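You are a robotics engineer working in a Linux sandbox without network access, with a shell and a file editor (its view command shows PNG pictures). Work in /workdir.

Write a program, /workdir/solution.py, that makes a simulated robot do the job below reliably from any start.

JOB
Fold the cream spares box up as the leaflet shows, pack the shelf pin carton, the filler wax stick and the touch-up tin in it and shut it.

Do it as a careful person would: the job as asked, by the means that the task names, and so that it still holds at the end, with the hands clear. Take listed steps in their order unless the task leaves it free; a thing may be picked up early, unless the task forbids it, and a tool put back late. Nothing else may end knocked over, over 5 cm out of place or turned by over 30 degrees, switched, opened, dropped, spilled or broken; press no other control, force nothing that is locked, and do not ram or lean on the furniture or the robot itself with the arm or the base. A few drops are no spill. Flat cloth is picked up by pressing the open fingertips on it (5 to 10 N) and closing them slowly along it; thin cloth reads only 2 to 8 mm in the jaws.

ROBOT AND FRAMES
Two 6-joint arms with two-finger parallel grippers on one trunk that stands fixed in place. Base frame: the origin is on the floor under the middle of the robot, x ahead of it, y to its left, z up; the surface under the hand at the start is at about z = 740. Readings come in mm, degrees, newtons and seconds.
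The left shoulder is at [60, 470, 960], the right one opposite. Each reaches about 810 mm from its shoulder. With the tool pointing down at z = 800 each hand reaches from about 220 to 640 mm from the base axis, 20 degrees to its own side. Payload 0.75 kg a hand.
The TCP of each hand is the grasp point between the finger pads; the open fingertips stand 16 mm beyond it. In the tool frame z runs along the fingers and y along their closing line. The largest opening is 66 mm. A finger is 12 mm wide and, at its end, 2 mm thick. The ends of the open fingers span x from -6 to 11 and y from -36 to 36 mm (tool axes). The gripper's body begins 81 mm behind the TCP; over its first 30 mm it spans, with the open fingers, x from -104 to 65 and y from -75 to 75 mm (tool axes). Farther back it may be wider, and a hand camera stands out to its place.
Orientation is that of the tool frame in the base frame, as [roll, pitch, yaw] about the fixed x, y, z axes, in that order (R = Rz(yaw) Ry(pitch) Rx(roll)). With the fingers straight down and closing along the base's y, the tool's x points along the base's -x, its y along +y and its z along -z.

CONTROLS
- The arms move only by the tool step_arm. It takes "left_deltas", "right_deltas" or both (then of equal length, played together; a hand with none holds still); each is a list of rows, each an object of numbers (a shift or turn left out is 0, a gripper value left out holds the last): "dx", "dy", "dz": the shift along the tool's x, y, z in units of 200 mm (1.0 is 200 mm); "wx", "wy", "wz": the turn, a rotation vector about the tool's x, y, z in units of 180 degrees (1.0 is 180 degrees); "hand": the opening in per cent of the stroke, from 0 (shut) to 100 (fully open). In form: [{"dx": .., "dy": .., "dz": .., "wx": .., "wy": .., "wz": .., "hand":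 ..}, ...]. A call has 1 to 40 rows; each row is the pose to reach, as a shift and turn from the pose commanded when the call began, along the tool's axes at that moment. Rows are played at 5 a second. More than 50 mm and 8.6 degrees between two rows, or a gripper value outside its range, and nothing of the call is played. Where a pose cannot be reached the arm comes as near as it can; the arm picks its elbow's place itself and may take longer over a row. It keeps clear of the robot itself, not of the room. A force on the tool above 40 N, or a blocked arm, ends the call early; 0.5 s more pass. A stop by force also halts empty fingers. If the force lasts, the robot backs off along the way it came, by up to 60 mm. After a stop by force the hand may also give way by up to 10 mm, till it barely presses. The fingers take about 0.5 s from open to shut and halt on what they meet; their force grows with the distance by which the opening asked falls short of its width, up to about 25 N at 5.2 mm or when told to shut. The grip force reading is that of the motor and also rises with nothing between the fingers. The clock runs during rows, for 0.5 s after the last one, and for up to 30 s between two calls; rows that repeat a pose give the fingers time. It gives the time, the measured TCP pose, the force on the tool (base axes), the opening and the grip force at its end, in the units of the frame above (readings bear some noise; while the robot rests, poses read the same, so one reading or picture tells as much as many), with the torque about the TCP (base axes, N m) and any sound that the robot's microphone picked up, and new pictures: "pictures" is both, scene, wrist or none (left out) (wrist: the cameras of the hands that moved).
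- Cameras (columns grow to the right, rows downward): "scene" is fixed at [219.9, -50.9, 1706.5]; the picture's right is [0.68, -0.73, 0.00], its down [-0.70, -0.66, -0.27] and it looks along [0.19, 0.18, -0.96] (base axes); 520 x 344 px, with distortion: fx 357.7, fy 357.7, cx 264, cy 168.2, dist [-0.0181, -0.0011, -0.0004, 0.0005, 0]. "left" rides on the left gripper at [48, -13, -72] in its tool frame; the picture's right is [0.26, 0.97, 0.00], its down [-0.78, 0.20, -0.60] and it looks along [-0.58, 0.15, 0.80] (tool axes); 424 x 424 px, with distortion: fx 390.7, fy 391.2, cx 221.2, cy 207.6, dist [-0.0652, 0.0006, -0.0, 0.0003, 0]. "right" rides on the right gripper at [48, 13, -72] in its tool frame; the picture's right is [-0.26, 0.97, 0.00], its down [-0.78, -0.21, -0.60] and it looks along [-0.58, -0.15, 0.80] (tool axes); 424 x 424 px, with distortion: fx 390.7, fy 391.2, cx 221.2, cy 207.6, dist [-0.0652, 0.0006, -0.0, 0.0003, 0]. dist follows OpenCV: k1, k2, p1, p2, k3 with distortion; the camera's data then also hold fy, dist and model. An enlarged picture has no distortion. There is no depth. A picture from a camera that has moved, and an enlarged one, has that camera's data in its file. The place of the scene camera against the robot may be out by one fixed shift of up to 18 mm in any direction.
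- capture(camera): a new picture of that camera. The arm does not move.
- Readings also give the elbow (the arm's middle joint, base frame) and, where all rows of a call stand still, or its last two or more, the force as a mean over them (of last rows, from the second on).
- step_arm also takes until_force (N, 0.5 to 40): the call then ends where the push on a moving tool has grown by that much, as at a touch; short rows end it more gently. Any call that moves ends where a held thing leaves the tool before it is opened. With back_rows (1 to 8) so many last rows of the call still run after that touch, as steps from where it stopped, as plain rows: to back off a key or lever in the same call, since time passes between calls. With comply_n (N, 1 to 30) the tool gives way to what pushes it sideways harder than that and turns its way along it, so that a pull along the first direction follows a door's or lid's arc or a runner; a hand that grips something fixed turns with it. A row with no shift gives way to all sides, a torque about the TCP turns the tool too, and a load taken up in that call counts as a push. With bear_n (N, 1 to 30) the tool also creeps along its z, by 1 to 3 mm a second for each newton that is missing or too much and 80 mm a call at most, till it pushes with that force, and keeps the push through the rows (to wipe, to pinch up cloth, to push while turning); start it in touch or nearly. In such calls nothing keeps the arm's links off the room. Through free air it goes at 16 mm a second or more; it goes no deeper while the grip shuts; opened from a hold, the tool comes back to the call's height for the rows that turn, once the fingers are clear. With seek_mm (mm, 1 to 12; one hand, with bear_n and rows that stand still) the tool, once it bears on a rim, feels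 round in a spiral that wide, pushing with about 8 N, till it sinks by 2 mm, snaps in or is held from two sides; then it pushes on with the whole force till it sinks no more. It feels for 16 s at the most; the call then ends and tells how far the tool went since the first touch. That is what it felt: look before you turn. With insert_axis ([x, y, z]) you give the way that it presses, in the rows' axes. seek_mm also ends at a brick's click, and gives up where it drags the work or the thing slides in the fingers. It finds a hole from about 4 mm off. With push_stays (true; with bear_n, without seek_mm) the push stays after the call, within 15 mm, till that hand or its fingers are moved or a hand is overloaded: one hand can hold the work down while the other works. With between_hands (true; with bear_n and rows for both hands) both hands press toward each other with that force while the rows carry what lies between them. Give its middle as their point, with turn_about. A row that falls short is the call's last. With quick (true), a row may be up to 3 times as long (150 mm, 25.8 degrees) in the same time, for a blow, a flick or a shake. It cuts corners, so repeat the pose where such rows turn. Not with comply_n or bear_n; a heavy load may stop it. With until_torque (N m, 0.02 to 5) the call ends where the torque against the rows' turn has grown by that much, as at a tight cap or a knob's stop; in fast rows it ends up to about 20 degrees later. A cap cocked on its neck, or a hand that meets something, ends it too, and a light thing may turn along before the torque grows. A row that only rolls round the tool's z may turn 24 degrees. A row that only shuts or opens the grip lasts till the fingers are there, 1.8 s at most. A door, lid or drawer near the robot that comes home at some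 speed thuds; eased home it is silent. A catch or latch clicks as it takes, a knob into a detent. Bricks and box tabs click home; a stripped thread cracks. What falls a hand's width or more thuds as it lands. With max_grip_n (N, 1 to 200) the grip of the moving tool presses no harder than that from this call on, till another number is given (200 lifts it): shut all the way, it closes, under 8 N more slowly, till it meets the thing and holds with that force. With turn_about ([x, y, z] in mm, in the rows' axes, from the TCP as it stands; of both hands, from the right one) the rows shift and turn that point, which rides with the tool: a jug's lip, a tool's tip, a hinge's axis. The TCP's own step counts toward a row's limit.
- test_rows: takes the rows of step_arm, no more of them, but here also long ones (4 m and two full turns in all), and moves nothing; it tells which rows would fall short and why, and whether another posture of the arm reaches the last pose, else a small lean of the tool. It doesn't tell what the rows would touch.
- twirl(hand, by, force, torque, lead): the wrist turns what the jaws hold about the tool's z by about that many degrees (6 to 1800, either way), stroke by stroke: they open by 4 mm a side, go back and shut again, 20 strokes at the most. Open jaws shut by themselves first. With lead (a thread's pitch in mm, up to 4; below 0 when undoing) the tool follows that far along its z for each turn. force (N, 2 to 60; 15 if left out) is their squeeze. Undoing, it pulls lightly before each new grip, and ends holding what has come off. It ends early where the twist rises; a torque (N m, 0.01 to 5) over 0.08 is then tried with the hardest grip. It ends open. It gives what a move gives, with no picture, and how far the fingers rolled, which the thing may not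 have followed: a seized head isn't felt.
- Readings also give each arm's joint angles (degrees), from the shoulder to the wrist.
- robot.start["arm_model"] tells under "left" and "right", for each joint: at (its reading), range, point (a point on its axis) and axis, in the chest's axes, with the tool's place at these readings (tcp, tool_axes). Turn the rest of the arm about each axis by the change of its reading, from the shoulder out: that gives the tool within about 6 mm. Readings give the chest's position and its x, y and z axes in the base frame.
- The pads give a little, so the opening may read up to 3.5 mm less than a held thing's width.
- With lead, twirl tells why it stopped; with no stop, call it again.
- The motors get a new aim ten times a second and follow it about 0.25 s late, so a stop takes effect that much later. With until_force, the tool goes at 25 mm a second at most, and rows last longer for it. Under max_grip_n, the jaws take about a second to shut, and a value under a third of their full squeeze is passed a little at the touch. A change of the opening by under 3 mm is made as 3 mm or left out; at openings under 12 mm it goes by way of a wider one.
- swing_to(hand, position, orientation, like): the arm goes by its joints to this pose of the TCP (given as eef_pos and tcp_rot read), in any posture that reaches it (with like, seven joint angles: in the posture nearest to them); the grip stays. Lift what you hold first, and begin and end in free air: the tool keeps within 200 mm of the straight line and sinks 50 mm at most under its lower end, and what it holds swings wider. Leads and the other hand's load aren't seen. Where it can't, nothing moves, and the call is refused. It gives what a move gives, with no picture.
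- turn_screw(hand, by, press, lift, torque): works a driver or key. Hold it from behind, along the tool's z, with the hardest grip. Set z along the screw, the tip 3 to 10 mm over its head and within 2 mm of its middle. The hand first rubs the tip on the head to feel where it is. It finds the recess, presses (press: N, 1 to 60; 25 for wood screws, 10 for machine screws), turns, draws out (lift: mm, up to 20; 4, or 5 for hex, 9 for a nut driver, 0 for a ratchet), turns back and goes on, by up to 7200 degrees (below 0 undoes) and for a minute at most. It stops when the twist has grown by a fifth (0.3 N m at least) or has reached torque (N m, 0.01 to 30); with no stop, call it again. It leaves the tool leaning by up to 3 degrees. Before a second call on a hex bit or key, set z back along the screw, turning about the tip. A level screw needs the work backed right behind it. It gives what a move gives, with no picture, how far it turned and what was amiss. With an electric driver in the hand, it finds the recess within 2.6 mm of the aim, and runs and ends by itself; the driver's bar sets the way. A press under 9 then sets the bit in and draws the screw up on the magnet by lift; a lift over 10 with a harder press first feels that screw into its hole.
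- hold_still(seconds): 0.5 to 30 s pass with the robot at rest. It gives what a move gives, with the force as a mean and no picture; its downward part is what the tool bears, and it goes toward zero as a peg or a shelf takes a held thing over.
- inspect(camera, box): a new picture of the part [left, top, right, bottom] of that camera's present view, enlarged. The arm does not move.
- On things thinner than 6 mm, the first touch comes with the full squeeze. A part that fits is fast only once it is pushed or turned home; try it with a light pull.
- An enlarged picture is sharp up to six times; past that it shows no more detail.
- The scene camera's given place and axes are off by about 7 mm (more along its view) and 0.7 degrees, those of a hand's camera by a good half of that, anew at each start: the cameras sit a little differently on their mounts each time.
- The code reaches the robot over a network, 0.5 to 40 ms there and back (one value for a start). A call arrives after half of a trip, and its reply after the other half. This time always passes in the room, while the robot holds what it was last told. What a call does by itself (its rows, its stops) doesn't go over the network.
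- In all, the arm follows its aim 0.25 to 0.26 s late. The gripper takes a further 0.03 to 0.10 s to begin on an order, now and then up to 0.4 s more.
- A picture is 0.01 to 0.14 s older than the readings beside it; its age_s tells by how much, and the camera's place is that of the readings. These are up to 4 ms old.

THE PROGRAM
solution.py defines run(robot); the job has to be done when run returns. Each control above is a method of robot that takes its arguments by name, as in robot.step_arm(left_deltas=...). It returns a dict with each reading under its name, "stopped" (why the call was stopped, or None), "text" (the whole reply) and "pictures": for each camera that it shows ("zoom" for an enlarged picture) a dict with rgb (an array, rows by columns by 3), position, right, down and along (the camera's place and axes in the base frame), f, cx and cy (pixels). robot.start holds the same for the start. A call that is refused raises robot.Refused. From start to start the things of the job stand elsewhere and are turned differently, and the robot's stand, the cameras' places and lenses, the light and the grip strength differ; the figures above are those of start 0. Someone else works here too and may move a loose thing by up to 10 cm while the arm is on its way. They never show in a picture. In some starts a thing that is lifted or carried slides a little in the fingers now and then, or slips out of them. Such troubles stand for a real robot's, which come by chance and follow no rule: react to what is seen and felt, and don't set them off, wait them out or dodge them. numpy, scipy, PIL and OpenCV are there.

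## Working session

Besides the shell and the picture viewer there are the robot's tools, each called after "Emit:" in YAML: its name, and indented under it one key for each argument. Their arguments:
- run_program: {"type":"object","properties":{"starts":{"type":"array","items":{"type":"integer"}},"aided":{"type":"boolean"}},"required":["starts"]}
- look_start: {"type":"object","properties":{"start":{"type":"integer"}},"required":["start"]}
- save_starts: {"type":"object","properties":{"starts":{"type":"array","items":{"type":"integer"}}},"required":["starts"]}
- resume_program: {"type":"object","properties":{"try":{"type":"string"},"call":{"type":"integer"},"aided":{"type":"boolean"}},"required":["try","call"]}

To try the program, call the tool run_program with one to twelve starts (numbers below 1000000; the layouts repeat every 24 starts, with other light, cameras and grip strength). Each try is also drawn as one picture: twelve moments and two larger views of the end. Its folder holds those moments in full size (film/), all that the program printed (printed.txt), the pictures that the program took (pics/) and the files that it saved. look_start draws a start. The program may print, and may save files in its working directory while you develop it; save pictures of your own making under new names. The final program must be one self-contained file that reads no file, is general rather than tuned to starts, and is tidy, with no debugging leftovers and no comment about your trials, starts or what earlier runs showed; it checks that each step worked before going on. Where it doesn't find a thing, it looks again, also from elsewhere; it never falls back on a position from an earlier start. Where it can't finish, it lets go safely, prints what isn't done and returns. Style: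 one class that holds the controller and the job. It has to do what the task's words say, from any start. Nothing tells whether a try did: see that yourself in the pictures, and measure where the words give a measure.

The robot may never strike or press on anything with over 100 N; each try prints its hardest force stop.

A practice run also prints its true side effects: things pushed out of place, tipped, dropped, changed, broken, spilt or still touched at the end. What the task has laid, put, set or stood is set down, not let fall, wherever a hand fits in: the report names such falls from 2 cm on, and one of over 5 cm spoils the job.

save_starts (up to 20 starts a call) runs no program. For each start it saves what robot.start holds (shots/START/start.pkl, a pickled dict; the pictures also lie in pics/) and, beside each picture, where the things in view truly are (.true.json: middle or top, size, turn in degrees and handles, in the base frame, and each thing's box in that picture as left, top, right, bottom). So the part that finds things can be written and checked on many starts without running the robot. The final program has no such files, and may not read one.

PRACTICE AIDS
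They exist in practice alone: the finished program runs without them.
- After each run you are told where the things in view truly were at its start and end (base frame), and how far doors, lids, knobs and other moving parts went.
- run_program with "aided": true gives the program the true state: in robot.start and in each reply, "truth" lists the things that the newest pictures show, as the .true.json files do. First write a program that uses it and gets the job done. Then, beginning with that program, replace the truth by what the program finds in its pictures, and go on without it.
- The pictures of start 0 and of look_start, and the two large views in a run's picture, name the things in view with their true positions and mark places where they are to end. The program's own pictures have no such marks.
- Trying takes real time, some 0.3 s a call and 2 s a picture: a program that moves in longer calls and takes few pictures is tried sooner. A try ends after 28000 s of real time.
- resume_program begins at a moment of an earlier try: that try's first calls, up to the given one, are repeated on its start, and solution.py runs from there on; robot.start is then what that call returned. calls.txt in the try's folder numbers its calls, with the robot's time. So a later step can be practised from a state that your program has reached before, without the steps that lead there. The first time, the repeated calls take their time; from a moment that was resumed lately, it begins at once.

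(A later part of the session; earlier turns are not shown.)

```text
truly, at the start (base frame, mm): cream spares box middle [379.0, 48.0, 741.0], turned -99.0 degrees; shelf pin carton middle [356.0, 321.0, 749.0], turned -143.0 degrees; cream spares box inside top [383.0, 47.0, 743.0], turned -99.0 degrees; filler wax stick middle [278.0, 464.0, 748.0], turned 107.0 degrees; touch-up tin middle [565.0, -248.0, 750.0], turned -10.0 degrees; cream spares box right outer wall middle [360.0, -75.0, 741.0], turned to -0.0 degrees (shut 90.0, open 0.0); cream spares box right wall top middle [355.0, -108.0, 741.0], turned to 0.0 degrees (shut 90.0, open 0.0); cream spares box right front ear middle [280.0, -52.0, 741.0], turned to -0.0 degrees (shut 90.0, open 0.0); cream spares box right inner wall middle [350.0, -141.0, 741.0], turned to 0.0 degrees (shut 90.0, open 0.0); cream spares box right back ear middle [444.0, -77.0, 741.0], turned to 0.0 degrees (shut 90.0, open 0.0); cream spares box front wall middle [295.0, 60.0, 741.0], turned to 0.0 degrees (shut 90.0, open 0.0); cream spares box back wall middle [462.0, 35.0, 741.0], turned to -0.0 degrees (shut 90.0, open 0.0); cream spares box right lid wing middle [529.0, -80.0, 741.0], turned to 0.0 degrees (shut 90.0, open 0.0); cream spares box lid middle [544.0, 23.0, 741.0], turned to -0.0 degrees (shut 90.0, open 0.0); cream spares box left front ear middle [313.0, 173.0, 741.0], turned to -0.0 degrees (shut 90.0, open 0.0); cream spares box left outer wall middle [397.0, 170.0, 741.0], turned to -0.0 degrees (shut 90.0, open 0.0)
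truly, at the end (base frame, mm): cream spares box middle [345.0, 0.0, 742.0], turned -92.0 degrees; cream spares box left wall top middle [347.0, 90.0, 803.0], turned to 87.4 degrees (shut 90.0, open 0.0); cream spares box right wall top middle [342.0, -90.0, 802.0], turned to 94.9 degrees (shut 90.0, open 0.0); cream spares box left outer wall middle [347.0, 94.0, 772.0], turned to 89.6 degrees (shut 90.0, open 0.0); cream spares box right outer wall middle [342.0, -93.0, 772.0], turned to 89.6 degrees (shut 90.0, open 0.0); cream spares box left inner wall middle [347.0, 87.0, 773.0], turned to 91.9 degrees (shut 90.0, open 0.0); cream spares box left lid wing middle [348.0, 81.0, 778.0], turned to 91.7 degrees (shut 90.0, open 0.0); cream spares box left front ear middle [317.0, 91.0, 771.0], turned to 89.5 degrees (shut 90.0, open 0.0); cream spares box right inner wall middle [342.0, -87.0, 772.0], turned to 85.4 degrees (shut 90.0, open 0.0); cream spares box right lid wing middle [343.0, -81.0, 778.0], turned to 91.8 degrees (shut 90.0, open 0.0); cream spares box right front ear middle [311.0, -89.0, 771.0], turned to 89.6 degrees (shut 90.0, open 0.0); cream spares box lid middle [345.0, 0.0, 800.0], turned to 91.5 degrees (shut 90.0, open 0.0); cream spares box back wall middle [398.0, -1.0, 772.0], turned to 91.1 degrees (shut 90.0, open 0.0); cream spares box tuck flap middle [293.0, 2.0, 771.0], turned to 88.1 degrees (shut 90.0, open 0.0); cream spares box front wall middle [290.0, 2.0, 772.0], turned to 89.3 degrees (shut 90.0, open 0.0)
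truly, parts that move: cream spares box right outer wall turns from 90 (shut) to 0 (open) degrees: -0 at the start, -0 to 90.4 on the way, 89.6 at the end; cream spares box right wall top turns from 90 (shut) to 0 (open) degrees: 0 at the start, 0 to 98.3 on the way, 94.9 at the end; cream spares box right front ear turns from 90 (shut) to 0 (open) degrees: -0 at the start, -26.6 to 167.1 on the way, 89.6 at the end; cream spares box right inner wall turns from 90 (shut) to 0 (open) degrees: 0 at the start, 0 to 107.7 on the way, 85.4 at the end; cream spares box right back ear turns from 90 (shut) to 0 (open) degrees: 0 at the start, -0.1 to 172 on the way, 89.9 at the end; cream spares box front wall turns from 90 (shut) to 0 (open) degrees: 0 at the start, 0 to 146 on the way, 89.3 at the end; cream spares box back wall turns from 90 (shut) to 0 (open) degrees: -0 at the start, -0 to 91.1 on the way, 91.1 at the end; cream spares box right lid wing turns from 90 (shut) to 0 (open) degrees: 0 at the start, 0 to 154.6 on the way, 91.8 at the end
The box is folded, packed and shut.

start 281: the program ran to its end; ended at 1323 s after 864 calls; force stops 0; side effects: none; picture: runs/079_start281/film.png
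truly, at the start (base frame, mm): cream spares box middle [308.0, 145.0, 741.0], turned -68.0 degrees; shelf pin carton middle [466.0, 371.0, 749.0], turned 169.0 degrees; cream spares box inside top [312.0, 146.0, 743.0], turned -68.0 degrees; filler wax stick middle [572.0, 372.0, 748.0], turned 31.0 degrees; touch-up tin middle [354.0, -212.0, 750.0], turned 73.0 degrees; cream spares box right wall top middle [367.0, -1.0, 741.0], turned to 0.0 degrees (shut 90.0, open 0.0); cream spares box right outer wall middle [355.0, 30.0, 741.0], turned to -0.0 degrees (shut 90.0, open 0.0); cream spares box right inner wall middle [380.0, -32.0, 741.0], turned to 0.0 degrees (shut 90.0, open 0.0); cream spares box right front ear middle [274.0, 8.0, 741.0], turned to -0.0 degrees (shut 90.0, open 0.0); cream spares box right back ear middle [428.0, 71.0, 741.0], turned to 0.0 degrees (shut 90.0, open 0.0); cream spares box front wall middle [230.0, 113.0, 741.0], turned to 0.0 degrees (shut 90.0, open 0.0); cream spares box left lid wing middle [424.0, 305.0, 741.0], turned to 0.0 degrees (shut 90.0, open 0.0); cream spares box back wall middle [386.0, 177.0, 741.0], turned to -0.0 degrees (shut 90.0, open 0.0); cream spares box left back ear middle [342.0, 281.0, 741.0], turned to 0.0 degrees (shut 90.0, open 0.0); cream spares box left inner wall middle [236.0, 322.0, 741.0], turned to 0.0 degrees (shut 90.0, open 0.0); cream spares box right lid wing middle [503.0, 111.0, 741.0], turned to 0.0 degrees (shut 90.0, open 0.0)
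truly, at the end (base frame, mm): cream spares box middle [339.0, -1.0, 742.0], turned -92.0 degrees; cream spares box left wall top middle [341.0, 89.0, 803.0], turned to 86.3 degrees (shut 90.0, open 0.0); cream spares box right wall top middle [336.0, -91.0, 802.0], turned to 94.9 degrees (shut 90.0, open 0.0); cream spares box left outer wall middle [341.0, 93.0, 772.0], turned to 89.6 degrees (shut 90.0, open 0.0); cream spares box left inner wall middle [341.0, 85.0, 773.0], turned to 93.0 degrees (shut 90.0, open 0.0); cream spares box left lid wing middle [342.0, 80.0, 778.0], turned to 91.5 degrees (shut 90.0, open 0.0); cream spares box left front ear middle [311.0, 90.0, 771.0], turned to 89.6 degrees (shut 90.0, open 0.0); cream spares box right outer wall middle [336.0, -94.0, 772.0], turned to 89.6 degrees (shut 90.0, open 0.0); cream spares box right inner wall middle [336.0, -88.0, 772.0], turned to 85.4 degrees (shut 90.0, open 0.0); cream spares box right lid wing middle [337.0, -83.0, 778.0], turned to 91.1 degrees (shut 90.0, open 0.0); cream spares box right front ear middle [306.0, -90.0, 771.0], turned to 89.7 degrees (shut 90.0, open 0.0); cream spares box lid middle [339.0, -1.0, 800.0], turned to 91.5 degrees (shut 90.0, open 0.0); cream spares box back wall middle [392.0, -2.0, 772.0], turned to 91.1 degrees (shut 90.0, open 0.0); cream spares box tuck flap middle [287.0, 0.0, 771.0], turned to 88.1 degrees (shut 90.0, open 0.0); cream spares box front wall middle [284.0, 1.0, 772.0], turned to 89.3 degrees (shut 90.0, open 0.0)
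truly, parts that move: cream spares box right wall top turns from 90 (shut) to 0 (open) degrees: 0 at the start, 0 to 98.8 on the way, 94.9 at the end; cream spares box right outer wall turns from 90 (shut) to 0 (open) degrees: -0 at the start, -0 to 90.5 on the way, 89.6 at the end; cream spares box right inner wall turns from 90 (shut) to 0 (open) degrees: 0 at the start, 0 to 106.3 on the way, 85.4 at the end; cream spares box right front ear turns from 90 (shut) to 0 (open) degrees: -0 at the start, -27 to 165.1 on the way, 89.7 at the end; cream spares box right back ear turns from 90 (shut) to 0 (open) degrees: 0 at the start, 0 to 172 on the way, 89.9 at the end; cream spares box front wall turns from 90 (shut) to 0 (open) degrees: 0 at the start, 0 to 146.1 on the way, 89.3 at the end; cream spares box left lid wing turns from 90 (shut) to 0 (open) degrees: 0 at the start, 0 to 154.4 on the way, 91.5 at the end; cream spares box back wall turns from 90 (shut) to 0 (open) degrees: -0 at the start, -0 to 91.1 on the way, 91.1 at the end
The box is folded, packed and shut.

start 282: the program ran to its end; ended at 1448 s after 968 calls; force stops 0; side effects: none; picture: runs/079_start282/film.png
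truly, at the start (base frame, mm): cream spares box middle [371.0, -6.0, 741.0], turned -90.0 degrees; shelf pin carton middle [312.0, 276.0, 749.0], turned -107.0 degrees; cream spares box inside top [375.0, -6.0, 743.0], turned -90.0 degrees; filler wax stick middle [486.0, 245.0, 748.0], turned 90.0 degrees; touch-up tin middle [296.0, -285.0, 750.0], turned 113.0 degrees; cream spares box left inner wall middle [371.0, 185.0, 741.0], turned to 0.0 degrees (shut 90.0, open 0.0); cream spares box left wall top middle [371.0, 152.0, 741.0], turned to 0.0 degrees (shut 90.0, open 0.0); cream spares box left back ear middle [454.0, 107.0, 741.0], turned to 0.0 degrees (shut 90.0, open 0.0); cream spares box left outer wall middle [371.0, 118.0, 741.0], turned to -0.0 degrees (shut 90.0, open 0.0); cream spares box left lid wing middle [539.0, 98.0, 741.0], turned to 0.0 degrees (shut 90.0, open 0.0); cream spares box left front ear middle [288.0, 108.0, 741.0], turned to -0.0 degrees (shut 90.0, open 0.0); cream spares box front wall middle [286.0, -6.0, 741.0], turned to 0.0 degrees (shut 90.0, open 0.0); cream spares box right front ear middle [287.0, -119.0, 741.0], turned to -0.0 degrees (shut 90.0, open 0.0); cream spares box right outer wall middle [370.0, -130.0, 741.0], turned to -0.0 degrees (shut 90.0, open 0.0); cream spares box back wall middle [455.0, -6.0, 741.0], turned to -0.0 degrees (shut 90.0, open 0.0); cream spares box right wall top middle [370.0, -164.0, 741.0], turned to 0.0 degrees (shut 90.0, open 0.0)
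truly, at the end (base frame, mm): cream spares box middle [336.0, 8.0, 742.0], turned -92.0 degrees; cream spares box left wall top middle [339.0, 98.0, 803.0], turned to 87.4 degrees (shut 90.0, open 0.0); cream spares box right wall top middle [334.0, -82.0, 802.0], turned to 94.9 degrees (shut 90.0, open 0.0); cream spares box left outer wall middle [339.0, 101.0, 772.0], turned to 89.6 degrees (shut 90.0, open 0.0); cream spares box left inner wall middle [339.0, 94.0, 773.0], turned to 91.9 degrees (shut 90.0, open 0.0); cream spares box left lid wing middle [340.0, 89.0, 778.0], turned to 91.9 degrees (shut 90.0, open 0.0); cream spares box left front ear middle [308.0, 99.0, 771.0], turned to 89.5 degrees (shut 90.0, open 0.0); cream spares box right outer wall middle [334.0, -86.0, 772.0], turned to 89.6 degrees (shut 90.0, open 0.0); cream spares box right inner wall middle [334.0, -79.0, 772.0], turned to 85.5 degrees (shut 90.0, open 0.0); cream spares box right lid wing middle [335.0, -74.0, 778.0], turned to 92.2 degrees (shut 90.0, open 0.0); cream spares box lid middle [337.0, 8.0, 800.0], turned to 91.5 degrees (shut 90.0, open 0.0); cream spares box back wall middle [390.0, 6.0, 772.0], turned to 91.1 degrees (shut 90.0, open 0.0); cream spares box tuck flap middle [285.0, 9.0, 771.0], turned to 88.1 degrees (shut 90.0, open 0.0); cream spares box front wall middle [282.0, 9.0, 772.0], turned to 89.3 degrees (shut 90.0, open 0.0)
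truly, parts that move: cream spares box left inner wall turns from 90 (shut) to 0 (open) degrees: 0 at the start, 0 to 108.2 on the way, 91.9 at the end; cream spares box left wall top turns from 90 (shut) to 0 (open) degrees: 0 at the start, 0 to 91.1 on the way, 87.4 at the end; cream spares box left back ear turns from 90 (shut) to 0 (open) degrees: 0 at the start, 0 to 172 on the way, 89.5 at the end; cream spares box left outer wall turns from 90 (shut) to 0 (open) degrees: -0 at the start, -0.1 to 91.5 on the way, 89.6 at the end; cream spares box left lid wing turns from 90 (shut) to 0 (open) degrees: 0 at the start, 0 to 154.9 on the way, 91.9 at the end; cream spares box left front ear turns from 90 (shut) to 0 (open) degrees: -0 at the start, -25.3 to 169.2 on the way, 89.5 at the end; cream spares box front wall turns from 90 (shut) to 0 (open) degrees: 0 at the start, 0 to 145.5 on the way, 89.3 at the end; cream spares box right front ear turns from 90 (shut) to 0 (open) degrees: -0 at the start, -25.3 to 165.3 on the way, 89.9 at the end
Trouble while trying to pack the filler wax stick: the thing slipped out of the fingers
The box is folded, packed and shut.

start 283: the program ran to its end; ended at 1425 s after 1004 calls; force stops 0; side effects: none; picture: runs/079_start283/film.png
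truly, at the start (base frame, mm): cream spares box middle [351.0, -137.0, 741.0], turned -94.0 degrees; shelf pin carton middle [322.0, 257.0, 749.0], turned 22.0 degrees; cream spares box inside top [355.0, -137.0, 743.0], turned -94.0 degrees; filler wax stick middle [484.0, 173.0, 748.0], turned 98.0 degrees; touch-up tin middle [396.0, -415.0, 750.0], turned 165.0 degrees; cream spares box right outer wall middle [342.0, -261.0, 741.0], turned to -0.0 degrees (shut 90.0, open 0.0); cream spares box right wall top middle [339.0, -294.0, 741.0], turned to 0.0 degrees (shut 90.0, open 0.0); cream spares box right back ear middle [425.0, -257.0, 741.0], turned to 0.0 degrees (shut 90.0, open 0.0); cream spares box right front ear middle [260.0, -244.0, 741.0], turned to -0.0 degrees (shut 90.0, open 0.0); cream spares box right inner wall middle [337.0, -328.0, 741.0], turned to 0.0 degrees (shut 90.0, open 0.0); cream spares box back wall middle [435.0, -143.0, 741.0], turned to -0.0 degrees (shut 90.0, open 0.0); cream spares box front wall middle [267.0, -131.0, 741.0], turned to 0.0 degrees (shut 90.0, open 0.0); cream spares box left front ear middle [277.0, -17.0, 741.0], turned to -0.0 degrees (shut 90.0, open 0.0); cream spares box left wall top middle [363.0, 20.0, 741.0], turned to 0.0 degrees (shut 90.0, open 0.0); cream spares box left inner wall middle [365.0, 54.0, 741.0], turned to 0.0 degrees (shut 90.0, open 0.0); cream spares box left outer wall middle [360.0, -13.0, 741.0], turned to -0.0 degrees (shut 90.0, open 0.0)
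truly, at the end (base frame, mm): cream spares box middle [343.0, 4.0, 741.0], turned -93.0 degrees; shelf pin carton middle [360.0, 47.0, 752.0], turned -4.0 degrees; cream spares box inside top [347.0, 4.0, 743.0], turned -93.0 degrees; filler wax stick middle [358.0, 13.0, 751.0], turned 172.0 degrees; touch-up tin middle [356.0, -33.0, 753.0], turned 10.0 degrees; cream spares box right lid wing middle [392.0, -103.0, 855.0], turned to 0.0 degrees (shut 90.0, open 0.0); cream spares box left lid wing middle [379.0, 84.0, 855.0], turned to 90.3 degrees (shut 90.0, open 0.0); cream spares box left wall top middle [347.0, 94.0, 803.0], turned to 87.1 degrees (shut 90.0, open 0.0); cream spares box right wall top middle [339.0, -86.0, 803.0], turned to 87.4 degrees (shut 90.0, open 0.0); cream spares box left outer wall middle [347.0, 97.0, 772.0], turned to 89.5 degrees (shut 90.0, open 0.0); cream spares box left back ear middle [378.0, 93.0, 771.0], turned to 89.5 degrees (shut 90.0, open 0.0); cream spares box left inner wall middle [347.0, 90.0, 773.0], turned to 92.2 degrees (shut 90.0, open 0.0); cream spares box left front ear middle [317.0, 95.0, 771.0], turned to 89.5 degrees (shut 90.0, open 0.0); cream spares box right outer wall middle [339.0, -89.0, 772.0], turned to 89.5 degrees (shut 90.0, open 0.0); cream spares box right inner wall middle [339.0, -82.0, 773.0], turned to 91.9 degrees (shut 90.0, open 0.0); cream spares box right front ear middle [309.0, -85.0, 771.0], turned to 89.5 degrees (shut 90.0, open 0.0)
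truly, parts that move: cream spares box right outer wall turns from 90 (shut) to 0 (open) degrees: -0 at the start, -0 to 90.4 on the way, 89.5 at the end; cream spares box right wall top turns from 90 (shut) to 0 (open) degrees: 0 at the start, 0 to 97.9 on the way, 87.4 at the end; cream spares box right back ear turns from 90 (shut) to 0 (open) degrees: 0 at the start, -0.1 to 172 on the way, 89.5 at the end; cream spares box right front ear turns from 90 (shut) to 0 (open) degrees: -0 at the start, -25.3 to 164.4 on the way, 89.5 at the end; cream spares box right inner wall turns from 90 (shut) to 0 (open) degrees: 0 at the start, -0.1 to 108.7 on the way, 91.9 at the end; cream spares box back wall turns from 90 (shut) to 0 (open) degrees: -0 at the start, -0 to 89.9 on the way, 89.9 at the end; cream spares box front wall turns from 90 (shut) to 0 (open) degrees: 0 at the start, 0 to 145.5 on the way, 90 at the end; cream spares box left front ear turns from 90 (shut) to 0 (open) degrees: -0 at the start, -25.3 to 171.3 on the way, 89.5 at the end
Trouble while trying to fold the right lid wing: the box does not look as it should
Trouble while trying to fold the right lid wing: the box does not look as it should
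Trouble while trying to fold the right lid wing: the box does not look as it should
Trouble while trying to fold the right lid wing: the box does not look as it should
Trouble while trying to fold the right lid wing: the box does not look as it should
Stopped: could not fold the right lid wing. Not done: fold the right lid wing; straighten the box; tuck the lid in; press the lid shut.

start 285: the program ran to its end; ended at 1371 s after 904 calls; force stops 0; side effects: none; picture: runs/079_start285/film.png
truly, at the start (base frame, mm): cream spares box middle [298.0, 11.0, 741.0], turned -67.0 degrees; shelf pin carton middle [244.0, 342.0, 749.0], turned -59.0 degrees; cream spares box inside top [301.0, 13.0, 743.0], turned -67.0 degrees; filler wax stick middle [485.0, 271.0, 748.0], turned 101.0 degrees; touch-up tin middle [423.0, -237.0, 750.0], turned -69.0 degrees; cream spares box right outer wall middle [346.0, -103.0, 741.0], turned to -0.0 degrees (shut 90.0, open 0.0); cream spares box right wall top middle [359.0, -135.0, 741.0], turned to 0.0 degrees (shut 90.0, open 0.0); cream spares box right inner wall middle [371.0, -165.0, 741.0], turned to 0.0 degrees (shut 90.0, open 0.0); cream spares box right front ear middle [265.0, -126.0, 741.0], turned to -0.0 degrees (shut 90.0, open 0.0); cream spares box right back ear middle [418.0, -62.0, 741.0], turned to 0.0 degrees (shut 90.0, open 0.0); cream spares box front wall middle [220.0, -22.0, 741.0], turned to 0.0 degrees (shut 90.0, open 0.0); cream spares box back wall middle [376.0, 44.0, 741.0], turned to -0.0 degrees (shut 90.0, open 0.0); cream spares box right lid wing middle [493.0, -21.0, 741.0], turned to 0.0 degrees (shut 90.0, open 0.0); cream spares box left lid wing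 middle [412.0, 172.0, 741.0], turned to 0.0 degrees (shut 90.0, open 0.0); cream spares box left back ear middle [331.0, 148.0, 741.0], turned to 0.0 degrees (shut 90.0, open 0.0); cream spares box lid middle [452.0, 76.0, 741.0], turned to -0.0 degrees (shut 90.0, open 0.0)
truly, at the end (base frame, mm): cream spares box middle [345.0, 0.0, 741.0], turned -94.0 degrees; cream spares box left wall top middle [350.0, 90.0, 803.0], turned to 87.3 degrees (shut 90.0, open 0.0); cream spares box right wall top middle [339.0, -90.0, 803.0], turned to 86.4 degrees (shut 90.0, open 0.0); cream spares box left outer wall middle [350.0, 93.0, 772.0], turned to 89.6 degrees (shut 90.0, open 0.0); cream spares box right outer wall middle [339.0, -93.0, 772.0], turned to 89.6 degrees (shut 90.0, open 0.0); cream spares box left inner wall middle [350.0, 86.0, 773.0], turned to 92.1 degrees (shut 90.0, open 0.0); cream spares box left lid wing middle [351.0, 82.0, 778.0], turned to 90.6 degrees (shut 90.0, open 0.0); cream spares box right inner wall middle [339.0, -86.0, 773.0], turned to 92.9 degrees (shut 90.0, open 0.0); cream spares box right lid wing middle [341.0, -81.0, 778.0], turned to 91.9 degrees (shut 90.0, open 0.0); cream spares box lid middle [345.0, 0.0, 800.0], turned to 91.5 degrees (shut 90.0, open 0.0); cream spares box back wall middle [398.0, -3.0, 772.0], turned to 91.0 degrees (shut 90.0, open 0.0); cream spares box front wall middle [290.0, 3.0, 772.0], turned to 89.3 degrees (shut 90.0, open 0.0); cream spares box tuck flap middle [293.0, 3.0, 771.0], turned to 88.1 degrees (shut 90.0, open 0.0); leaflet middle [696.0, -52.0, 873.0], turned -85.0 degrees
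truly, parts that move: cream spares box right outer wall turns from 90 (shut) to 0 (open) degrees: -0 at the start, -0 to 90.4 on the way, 89.6 at the end; cream spares box right wall top turns from 90 (shut) to 0 (open) degrees: 0 at the start, 0 to 97.9 on the way, 86.4 at the end; cream spares box right inner wall turns from 90 (shut) to 0 (open) degrees: 0 at the start, 0 to 108.8 on the way, 92.9 at the end; cream spares box right front ear turns from 90 (shut) to 0 (open) degrees: -0 at the start, -27.4 to 165.6 on the way, 90 at the end; cream spares box right back ear turns from 90 (shut) to 0 (open) degrees: 0 at the start, 0 to 172 on the way, 90.1 at the end; cream spares box front wall turns from 90 (shut) to 0 (open) degrees: 0 at the start, 0 to 146.2 on the way, 89.3 at the end; cream spares box back wall turns from 90 (shut) to 0 (open) degrees: -0 at the start, -0 to 91.1 on the way, 91 at the end; cream spares box right lid wing turns from 90 (shut) to 0 (open) degrees: 0 at the start, 0 to 155.1 on the way, 91.9 at the end
The box is folded, packed and shut.

start 286: the program ran to its end; ended at 1387 s after 901 calls; force stops 0; side effects: none; picture: runs/079_start286/film.png
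truly, at the start (base frame, mm): cream spares box middle [301.0, -66.0, 741.0], turned -113.0 degrees; shelf pin carton middle [512.0, 86.0, 749.0], turned 69.0 degrees; cream spares box inside top [305.0, -68.0, 743.0], turned -113.0 degrees; filler wax stick middle [438.0, 330.0, 748.0], turned -161.0 degrees; touch-up tin middle [255.0, -349.0, 750.0], turned -15.0 degrees; cream spares box left wall top middle [362.0, 79.0, 741.0], turned to 0.0 degrees (shut 90.0, open 0.0); cream spares box left inner wall middle [375.0, 110.0, 741.0], turned to 0.0 degrees (shut 90.0, open 0.0); cream spares box left outer wall middle [349.0, 48.0, 741.0], turned to -0.0 degrees (shut 90.0, open 0.0); cream spares box left front ear middle [269.0, 71.0, 741.0], turned to -0.0 degrees (shut 90.0, open 0.0); cream spares box left back ear middle [422.0, 6.0, 741.0], turned to 0.0 degrees (shut 90.0, open 0.0); cream spares box right lid wing middle [416.0, -228.0, 741.0], turned to 0.0 degrees (shut 90.0, open 0.0); cream spares box front wall middle [224.0, -34.0, 741.0], turned to 0.0 degrees (shut 90.0, open 0.0); cream spares box right back ear middle [334.0, -203.0, 741.0], turned to 0.0 degrees (shut 90.0, open 0.0); cream spares box lid middle [456.0, -131.0, 741.0], turned to -0.0 degrees (shut 90.0, open 0.0); cream spares box back wall middle [379.0, -99.0, 741.0], turned to -0.0 degrees (shut 90.0, open 0.0); cream spares box left lid wing middle [496.0, -35.0, 741.0], turned to 0.0 degrees (shut 90.0, open 0.0)
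truly, at the end (base frame, mm): cream spares box middle [341.0, 3.0, 741.0], turned -94.0 degrees; cream spares box left wall top middle [348.0, 93.0, 803.0], turned to 87.6 degrees (shut 90.0, open 0.0); cream spares box right wall top middle [335.0, -87.0, 803.0], turned to 87.8 degrees (shut 90.0, open 0.0); cream spares box left outer wall middle [348.0, 96.0, 772.0], turned to 89.6 degrees (shut 90.0, open 0.0); cream spares box right outer wall middle [334.0, -91.0, 772.0], turned to 89.6 degrees (shut 90.0, open 0.0); cream spares box left front ear middle [317.0, 95.0, 771.0], turned to 89.6 degrees (shut 90.0, open 0.0); cream spares box left inner wall middle [348.0, 89.0, 773.0], turned to 91.7 degrees (shut 90.0, open 0.0); cream spares box left lid wing middle [348.0, 83.0, 778.0], turned to 92.1 degrees (shut 90.0, open 0.0); cream spares box right inner wall middle [335.0, -84.0, 773.0], turned to 91.5 degrees (shut 90.0, open 0.0); cream spares box right lid wing middle [336.0, -78.0, 778.0], turned to 92.0 degrees (shut 90.0, open 0.0); cream spares box right front ear middle [304.0, -85.0, 771.0], turned to 90.0 degrees (shut 90.0, open 0.0); cream spares box lid middle [342.0, 3.0, 800.0], turned to 91.4 degrees (shut 90.0, open 0.0); cream spares box back wall middle [395.0, -1.0, 772.0], turned to 91.1 degrees (shut 90.0, open 0.0); cream spares box front wall middle [287.0, 7.0, 772.0], turned to 89.3 degrees (shut 90.0, open 0.0); cream spares box tuck flap middle [290.0, 6.0, 771.0], turned to 88.2 degrees (shut 90.0, open 0.0)
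truly, parts that move: cream spares box left wall top turns from 90 (shut) to 0 (open) degrees: 0 at the start, 0 to 98.7 on the way, 87.6 at the end; cream spares box left inner wall turns from 90 (shut) to 0 (open) degrees: 0 at the start, 0 to 106.2 on the way, 91.7 at the end; cream spares box left outer wall turns from 90 (shut) to 0 (open) degrees: -0 at the start, -0 to 90.8 on the way, 89.6 at the end; cream spares box left front ear turns from 90 (shut) to 0 (open) degrees: -0 at the start, -27.9 to 172 on the way, 89.6 at the end; cream spares box left back ear turns from 90 (shut) to 0 (open) degrees: 0 at the start, 0 to 172 on the way, 89.6 at the end; cream spares box right lid wing turns from 90 (shut) to 0 (open) degrees: 0 at the start, 0 to 154.9 on the way, 92 at the end; cream spares box front wall turns from 90 (shut) to 0 (open) degrees: 0 at the start, 0 to 146.7 on the way, 89.3 at the end; cream spares box right back ear turns from 90 (shut) to 0 (open) degrees: 0 at the start, -0.1 to 172 on the way, 90 at the end
Trouble while trying to pack the shelf pin carton: the thing slipped out of the fingers
The box is folded, packed and shut.

start 287: the program ran to its end; ended at 1365 s after 901 calls; force stops 0; side effects: none; picture: runs/079_start287/film.png
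truly, at the start (base frame, mm): cream spares box middle [315.0, 25.0, 741.0], turned -122.0 degrees; shelf pin carton middle [257.0, 312.0, 749.0], turned -82.0 degrees; cream spares box inside top [319.0, 23.0, 743.0], turned -122.0 degrees; filler wax stick middle [343.0, 335.0, 748.0], turned 14.0 degrees; touch-up tin middle [301.0, -244.0, 750.0], turned 160.0 degrees; cream spares box right outer wall middle [249.0, -80.0, 741.0], turned to -0.0 degrees (shut 90.0, open 0.0); cream spares box left front ear middle [306.0, 166.0, 741.0], turned to -0.0 degrees (shut 90.0, open 0.0); cream spares box left inner wall middle [418.0, 186.0, 741.0], turned to 0.0 degrees (shut 90.0, open 0.0); cream spares box left wall top middle [400.0, 158.0, 741.0], turned to 0.0 degrees (shut 90.0, open 0.0); cream spares box right wall top middle [230.0, -108.0, 741.0], turned to 0.0 degrees (shut 90.0, open 0.0); cream spares box right back ear middle [324.0, -116.0, 741.0], turned to 0.0 degrees (shut 90.0, open 0.0); cream spares box left outer wall middle [382.0, 130.0, 741.0], turned to -0.0 degrees (shut 90.0, open 0.0); cream spares box right front ear middle [184.0, -26.0, 741.0], turned to -0.0 degrees (shut 90.0, open 0.0); cream spares box back wall middle [387.0, -20.0, 741.0], turned to -0.0 degrees (shut 90.0, open 0.0); cream spares box front wall middle [244.0, 70.0, 741.0], turned to 0.0 degrees (shut 90.0, open 0.0); cream spares box right inner wall middle [213.0, -136.0, 741.0], turned to 0.0 degrees (shut 90.0, open 0.0)
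truly, at the end (base frame, mm): cream spares box middle [338.0, 0.0, 741.0], turned -94.0 degrees; cream spares box left wall top middle [343.0, 90.0, 803.0], turned to 85.8 degrees (shut 90.0, open 0.0); cream spares box right wall top middle [332.0, -90.0, 803.0], turned to 87.5 degrees (shut 90.0, open 0.0); cream spares box left outer wall middle [344.0, 93.0, 772.0], turned to 89.6 degrees (shut 90.0, open 0.0); cream spares box left inner wall middle [343.0, 86.0, 773.0], turned to 93.5 degrees (shut 90.0, open 0.0); cream spares box left lid wing middle [344.0, 81.0, 778.0], turned to 91.6 degrees (shut 90.0, open 0.0); cream spares box right outer wall middle [332.0, -93.0, 772.0], turned to 89.6 degrees (shut 90.0, open 0.0); cream spares box left front ear middle [313.0, 92.0, 771.0], turned to 89.5 degrees (shut 90.0, open 0.0); cream spares box right inner wall middle [332.0, -86.0, 773.0], turned to 91.8 degrees (shut 90.0, open 0.0); cream spares box right lid wing middle [334.0, -81.0, 778.0], turned to 91.3 degrees (shut 90.0, open 0.0); cream spares box lid middle [338.0, 0.0, 800.0], turned to 91.5 degrees (shut 90.0, open 0.0); cream spares box back wall middle [391.0, -3.0, 772.0], turned to 91.0 degrees (shut 90.0, open 0.0); cream spares box tuck flap middle [287.0, 3.0, 771.0], turned to 88.1 degrees (shut 90.0, open 0.0); cream spares box front wall middle [284.0, 3.0, 772.0], turned to 89.3 degrees (shut 90.0, open 0.0)
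truly, parts that move: cream spares box right outer wall turns from 90 (shut) to 0 (open) degrees: -0 at the start, -0 to 90.5 on the way, 89.6 at the end; cream spares box left front ear turns from 90 (shut) to 0 (open) degrees: -0 at the start, -24.3 to 166.6 on the way, 89.5 at the end; cream spares box left inner wall turns from 90 (shut) to 0 (open) degrees: 0 at the start, 0 to 110 on the way, 93.5 at the end; cream spares box left wall top turns from 90 (shut) to 0 (open) degrees: 0 at the start, 0 to 91.2 on the way, 85.8 at the end; cream spares box right wall top turns from 90 (shut) to 0 (open) degrees: 0 at the start, 0 to 98 on the way, 87.5 at the end; cream spares box right back ear turns from 90 (shut) to 0 (open) degrees: 0 at the start, -0.1 to 172 on the way, 89.9 at the end; cream spares box left outer wall turns from 90 (shut) to 0 (open) degrees: -0 at the start, -0.1 to 91.2 on the way, 89.6 at the end; cream spares box right front ear turns from 90 (shut) to 0 (open) degrees: -0 at the start, -24.3 to 166.9 on the way, 89.8 at the end
The box is folded, packed and shut.
```

```bash
cd /workdir && ls runs/079_start283/pics | tail -50 | grep png | tr '\n' ' '; cat dev/parts/5_sight.py
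```

```text
900_left.png 918_zoom.png 920_left.png 922_right.png 923_zoom.png 925_left.png 927_right.png 934_zoom.png 936_right.png 937_zoom.png 939_right.png 950_zoom.png 952_left.png 954_right.png 961_zoom.png 963_right.png 964_zoom.png 966_right.png 977_zoom.png 980_left.png 982_right.png 989_zoom.png 991_right.png 992_zoom.png 994_right.png     # ---- calibration
    def find_blank(self):
        """Matches the flat blank's outline in the scene camera's picture."""
        picture = self.look("scene")
        step, low, high, half = 4.0, vec(-200, -700), vec(950, 700), 80
        flat = top_view(picture, self.scene_fix @ camera_pose(picture), pose((TABLE + CARD) * Z), low, high, step)
        best = -np.inf
        for yaw in range(-180, 180, 3):
            shape = np.zeros((2 * half + 1, 2 * half + 1), np.float32)
            cv2.fillPoly(shape, [(OUTLINE @ turn(Z, yaw)[:2, :2].T / step + half).round().astype(np.int32)], 1)
            inside, outside = shape - cv2.erode(shape, np.ones((9, 9))), cv2.dilate(shape, np.ones((9, 9))) - shape
            scores = cv2.matchTemplate(flat[..., 1].astype(np.float32), inside / inside.sum() - outside / outside.sum(),
                                       cv2.TM_CCORR)
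            _, score, _, at = cv2.minMaxLoc(scores)
            if score > best:
                best, self.box = score, pose((*(low + step * (np.array(at) + half)), TABLE), turn(Z, yaw))

    def face(self, hand, target, heading, roll=0.0, pitch=0.0, distance=320.0):
        """Turns a hand's camera on a place on the table, if the arm can."""
        g = SIDE[hand]
        rotation = turn(Z, g * heading) @ turn(X, g * roll) @ turn(Y, -pitch) @ axes(-Z, -X)
        camera = pose(rotation=rotation) @ inv(TIP) @ self.mount[hand]
        tip = pose(target - distance * camera[:3, 2] - camera[:3, 3], rotation)
        tip[0, 3], tip[2, 3] = np.clip(tip[0, 3], 250, 540), max(tip[2, 3], TABLE + 90)
        joints = solve(hand, tip @ inv(TIP))
        if not (230 < stretch(hand, tip @ inv(TIP)) < 585 and 20 < joints[4] < 120 and abs(joints[5]) < 170):
            return False
        try:
            self.swing(hand, tip)
        except self.robot.Refused:
            return False
        return True

    def photograph_blank(self, hand):
        """Pictures of the blank from well-spread directions, each with the joints' readings."""
        shots = []
        for heading, roll, pitch, u, v, distance in ((5, -18, 0, 30, 40, 330), (10, 20, 12, 60, 20, 250),
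                                                     (55, 0, -20, 50, 30, 340), (70, -28, 12, 50, 60, 260),
                                                     (95, 28, 10, 50, 30, 330), (135, 0, 0, 40, 60, 280),
                                                     (110, -20, 15, 110, 0, 230), (30, 0, 20, 130, 20, 220)):
            if any(self.face(hand, apply(self.box, (SIDE[hand] * (u + 90 * (1 - ease)), v, 0)),
                             heading, roll * ease, pitch * ease, distance) for ease in np.linspace(1, 0, 6)):
                shots.append((self.joints(hand), self.look(hand)))
        self.park(hand)
        return shots

    def calibrate(self):
        """Finds the joints' offsets, the cameras' mounts and the blank's place from pictures of the blank."""
        sights, brightest = [], {}
        for hand in SIDE:
            shots, fitted = self.photograph_blank(hand), []
            images = [grey(picture) for _, picture in shots]
            brightest[hand] = shots[0][1], np.max(images, 0)
            fingers = brightest[hand][1] < 0.6 * split_level(np.concatenate(images))[0]
            hidden = cv2.dilate(fingers.astype(np.uint8), np.ones((9, 9))) > 0
            for joints, picture in shots:
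                camera = aim_camera(picture, inv(self.box) @ camera_pose(picture), hidden)
                camera, information = refine_camera(picture, camera, hidden, (30, 20, 12, 8, 5, 3, 3))
                if information is not None:
                    spread = inv(information + 1e-6 * np.eye(6)) + np.diag([0.3, 0.3, 0.3, 0.06, 0.06, 0.06]) ** 2
                    sights.append((hand, joints, camera, np.linalg.cholesky(inv(spread)).T))
                    fitted.append((picture, camera))
            if len(fitted) < 3:
                raise Failed(f"the {hand} camera did not make out the blank")
            self.tint[hand] = card_tint(fitted)
        box, mounts, edges, finger_sights = self.box, dict(self.mount), finger_edges(66), {}

        def adopt(x):
            self.box = nudge(box, vec(*x[:3], 0, 0, x[3]))
            for hand, own in zip(SIDE, np.split(x[4:], 2)):
                self.offset[hand] = own[:6].copy()
                self.mount[hand] = nudge(mounts[hand], own[6:12])
                self.tilt[hand] = nudge(pose(shoulder(hand)), vec(0, 0, 0, *own[12:], 0)) @ pose(-shoulder(hand))

        def misfit(x):
            adopt(x)
            errors = [x / np.r_[30, 30, 1, 5, ARM_ERRORS, ARM_ERRORS]]
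            for hand, joints, camera, weight in sights:
                gap = inv(self.box @ camera) @ self.tilt[hand] @ forward(hand, joints + self.offset[hand]) @ self.mount[hand]
                errors.append(weight @ np.r_[gap[:3, 3], rotvec(gap[:3, :3])])
            for hand, (target, normal, ok) in finger_sights.items():
                seen = project(brightest[hand][0], self.mount[hand], edges[:, 0])
                errors.append(((seen - target) * normal).sum(1)[ok] / 1.5)
            return np.concatenate(errors)

        fit = least_squares(misfit, np.zeros(4 + 2 * len(ARM_ERRORS)), loss="soft_l1", f_scale=2)
        for reach in (14, 4):
            adopt(fit.x)
            for hand, (picture, image) in brightest.items():
                finger_sights[hand] = find_edges(picture, image, self.mount[hand], edges, reach, 10)
            fit = least_squares(misfit, fit.x, loss="soft_l1", f_scale=2)
        self.log("cal", fit.cost, len(sights), fit.x)  # DEV
        if fit.cost > 150:
            adopt(0 * fit.x)
            raise Failed("the pictures of the blank disagree")
        adopt(fit.x)

    def scene_camera(self):
        """The scene camera's place in the frame of the flat blank, and its enlarged picture of the blank."""
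        self.find_blank()
        picture = self.look("scene", apply(self.box, BLANK_EDGES[:, 0]))
        camera, information = refine_camera(picture, inv(self.box) @ camera_pose(picture), grey(picture) < 0, (12, 8, 5, 3, 3))
        if information is None:
            raise Failed("the scene camera did not make out the blank")
        return camera, picture

    def survey(self):
        """Calibrates all cameras and both arms on the blank, which has to stay where it is meanwhile."""
        for hand in SIDE:
            self.park(hand)
        camera, picture = self.scene_camera()
        before = camera_pose(picture) @ inv(camera)
        self.calibrate()
        box, (camera, picture) = self.box, self.scene_camera()
        if abs(apply(camera_pose(picture) @ inv(camera) - before, BLANK_EDGES[:, 0])[:, :2]).max() > 4:
            raise Failed("the blank has moved")
        self.box, self.scene_fix = box, box @ camera @ inv(camera_pose(picture))
        self.far = apply(box, BLANK_EDGES[:, 0])[:, 0].max() + 40
        self.tint["scene"] = card_tint([(picture, camera)])

    def is_surveyed(self):
        return "scene" in self.tint

    # ---- sight
    def locate(self, *names):
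        """Finds the box anew, and the angles of the named creases."""
        for moved in (False, True):
            points = np.vstack([apply(self.box @ frame, RIMS[name]) + 110 * moved * way
                                for name, frame in panel_poses(self.angles).items() for way in (X, -X, Y, -Y)])
            free = [hand for hand in SIDE if self.grip[hand] > 15 and not self.push[hand].any()]
            views = [self.view(camera, points) for camera in ("scene", *free)]
            box, angles, misfit = fit_box(views, self.box, self.angles, names, moved)
            self.fitted(views, box, angles, names, misfit)  # DEV
            if misfit < 0.06:
                self.box, self.angles = box, angles
                return
        raise Failed("the box does not look as it should")

    def thing(self, name):
        """Where a thing was last seen, in the box's frame."""
        return inv(self.box) @ self.things[name]

    def spot_thing(self, name, camera, middle, half, least=0.25):
        """Seeks a thing on the table, within half of middle, in a new picture."""
        frame = pose((*middle[:2], self.box[2, 3]))
        view = self.view(camera, apply(frame, lattice((-half, -half, 0), (half, half, 0), half)))
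        hidden = (sketch(view, self.box, panel_poses(self.angles)) > 0) | (view["uncovered"] == 0)
        place, score = match_thing(view, name, frame, (half, half), hidden)
        self.matched(name, camera, place, score)  # DEV
        if score > least:
            self.things[name] = place
        return score > least

    def find_thing(self, name):
        """Seeks a thing where it last was, then all over the table with the arms away, then with the hands' cameras."""
        if name in self.things and self.spot_thing(name, "scene", self.things[name][:, 3], 70, 0.4):
            return
        for hand in SIDE:
            self.park(hand)
        found = any(self.spot_thing(name, "scene", (430, y), 280) for y in (250, -250))
        for hand, x, y in product(SIDE, (260, 420, 580), (380, 240)):
            spot = vec(x, -y * SIDE[hand], TABLE)
            if not found and self.face(hand, spot, 60):
                found = self.spot_thing(name, hand, spot, 160)
                self.park(hand)
        self.rest()
        if not found:
            raise Failed(f"the {name} is nowhere to be seen")

    def free_spots(self, spots):
        """Those places where the scene camera shows nothing bright on the table."""
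        view = self.view("scene", spots)
        clutter = (1 - view["wood"]) * (view["rgb"].max(2) > 120)
        around = project(view, view["camera"], spots[:, None] + lattice((-45, -45, 0), (45, 45, 0), 5))
        return spots[sample(clutter, around, mode="constant").mean(1) < 0.1]
```

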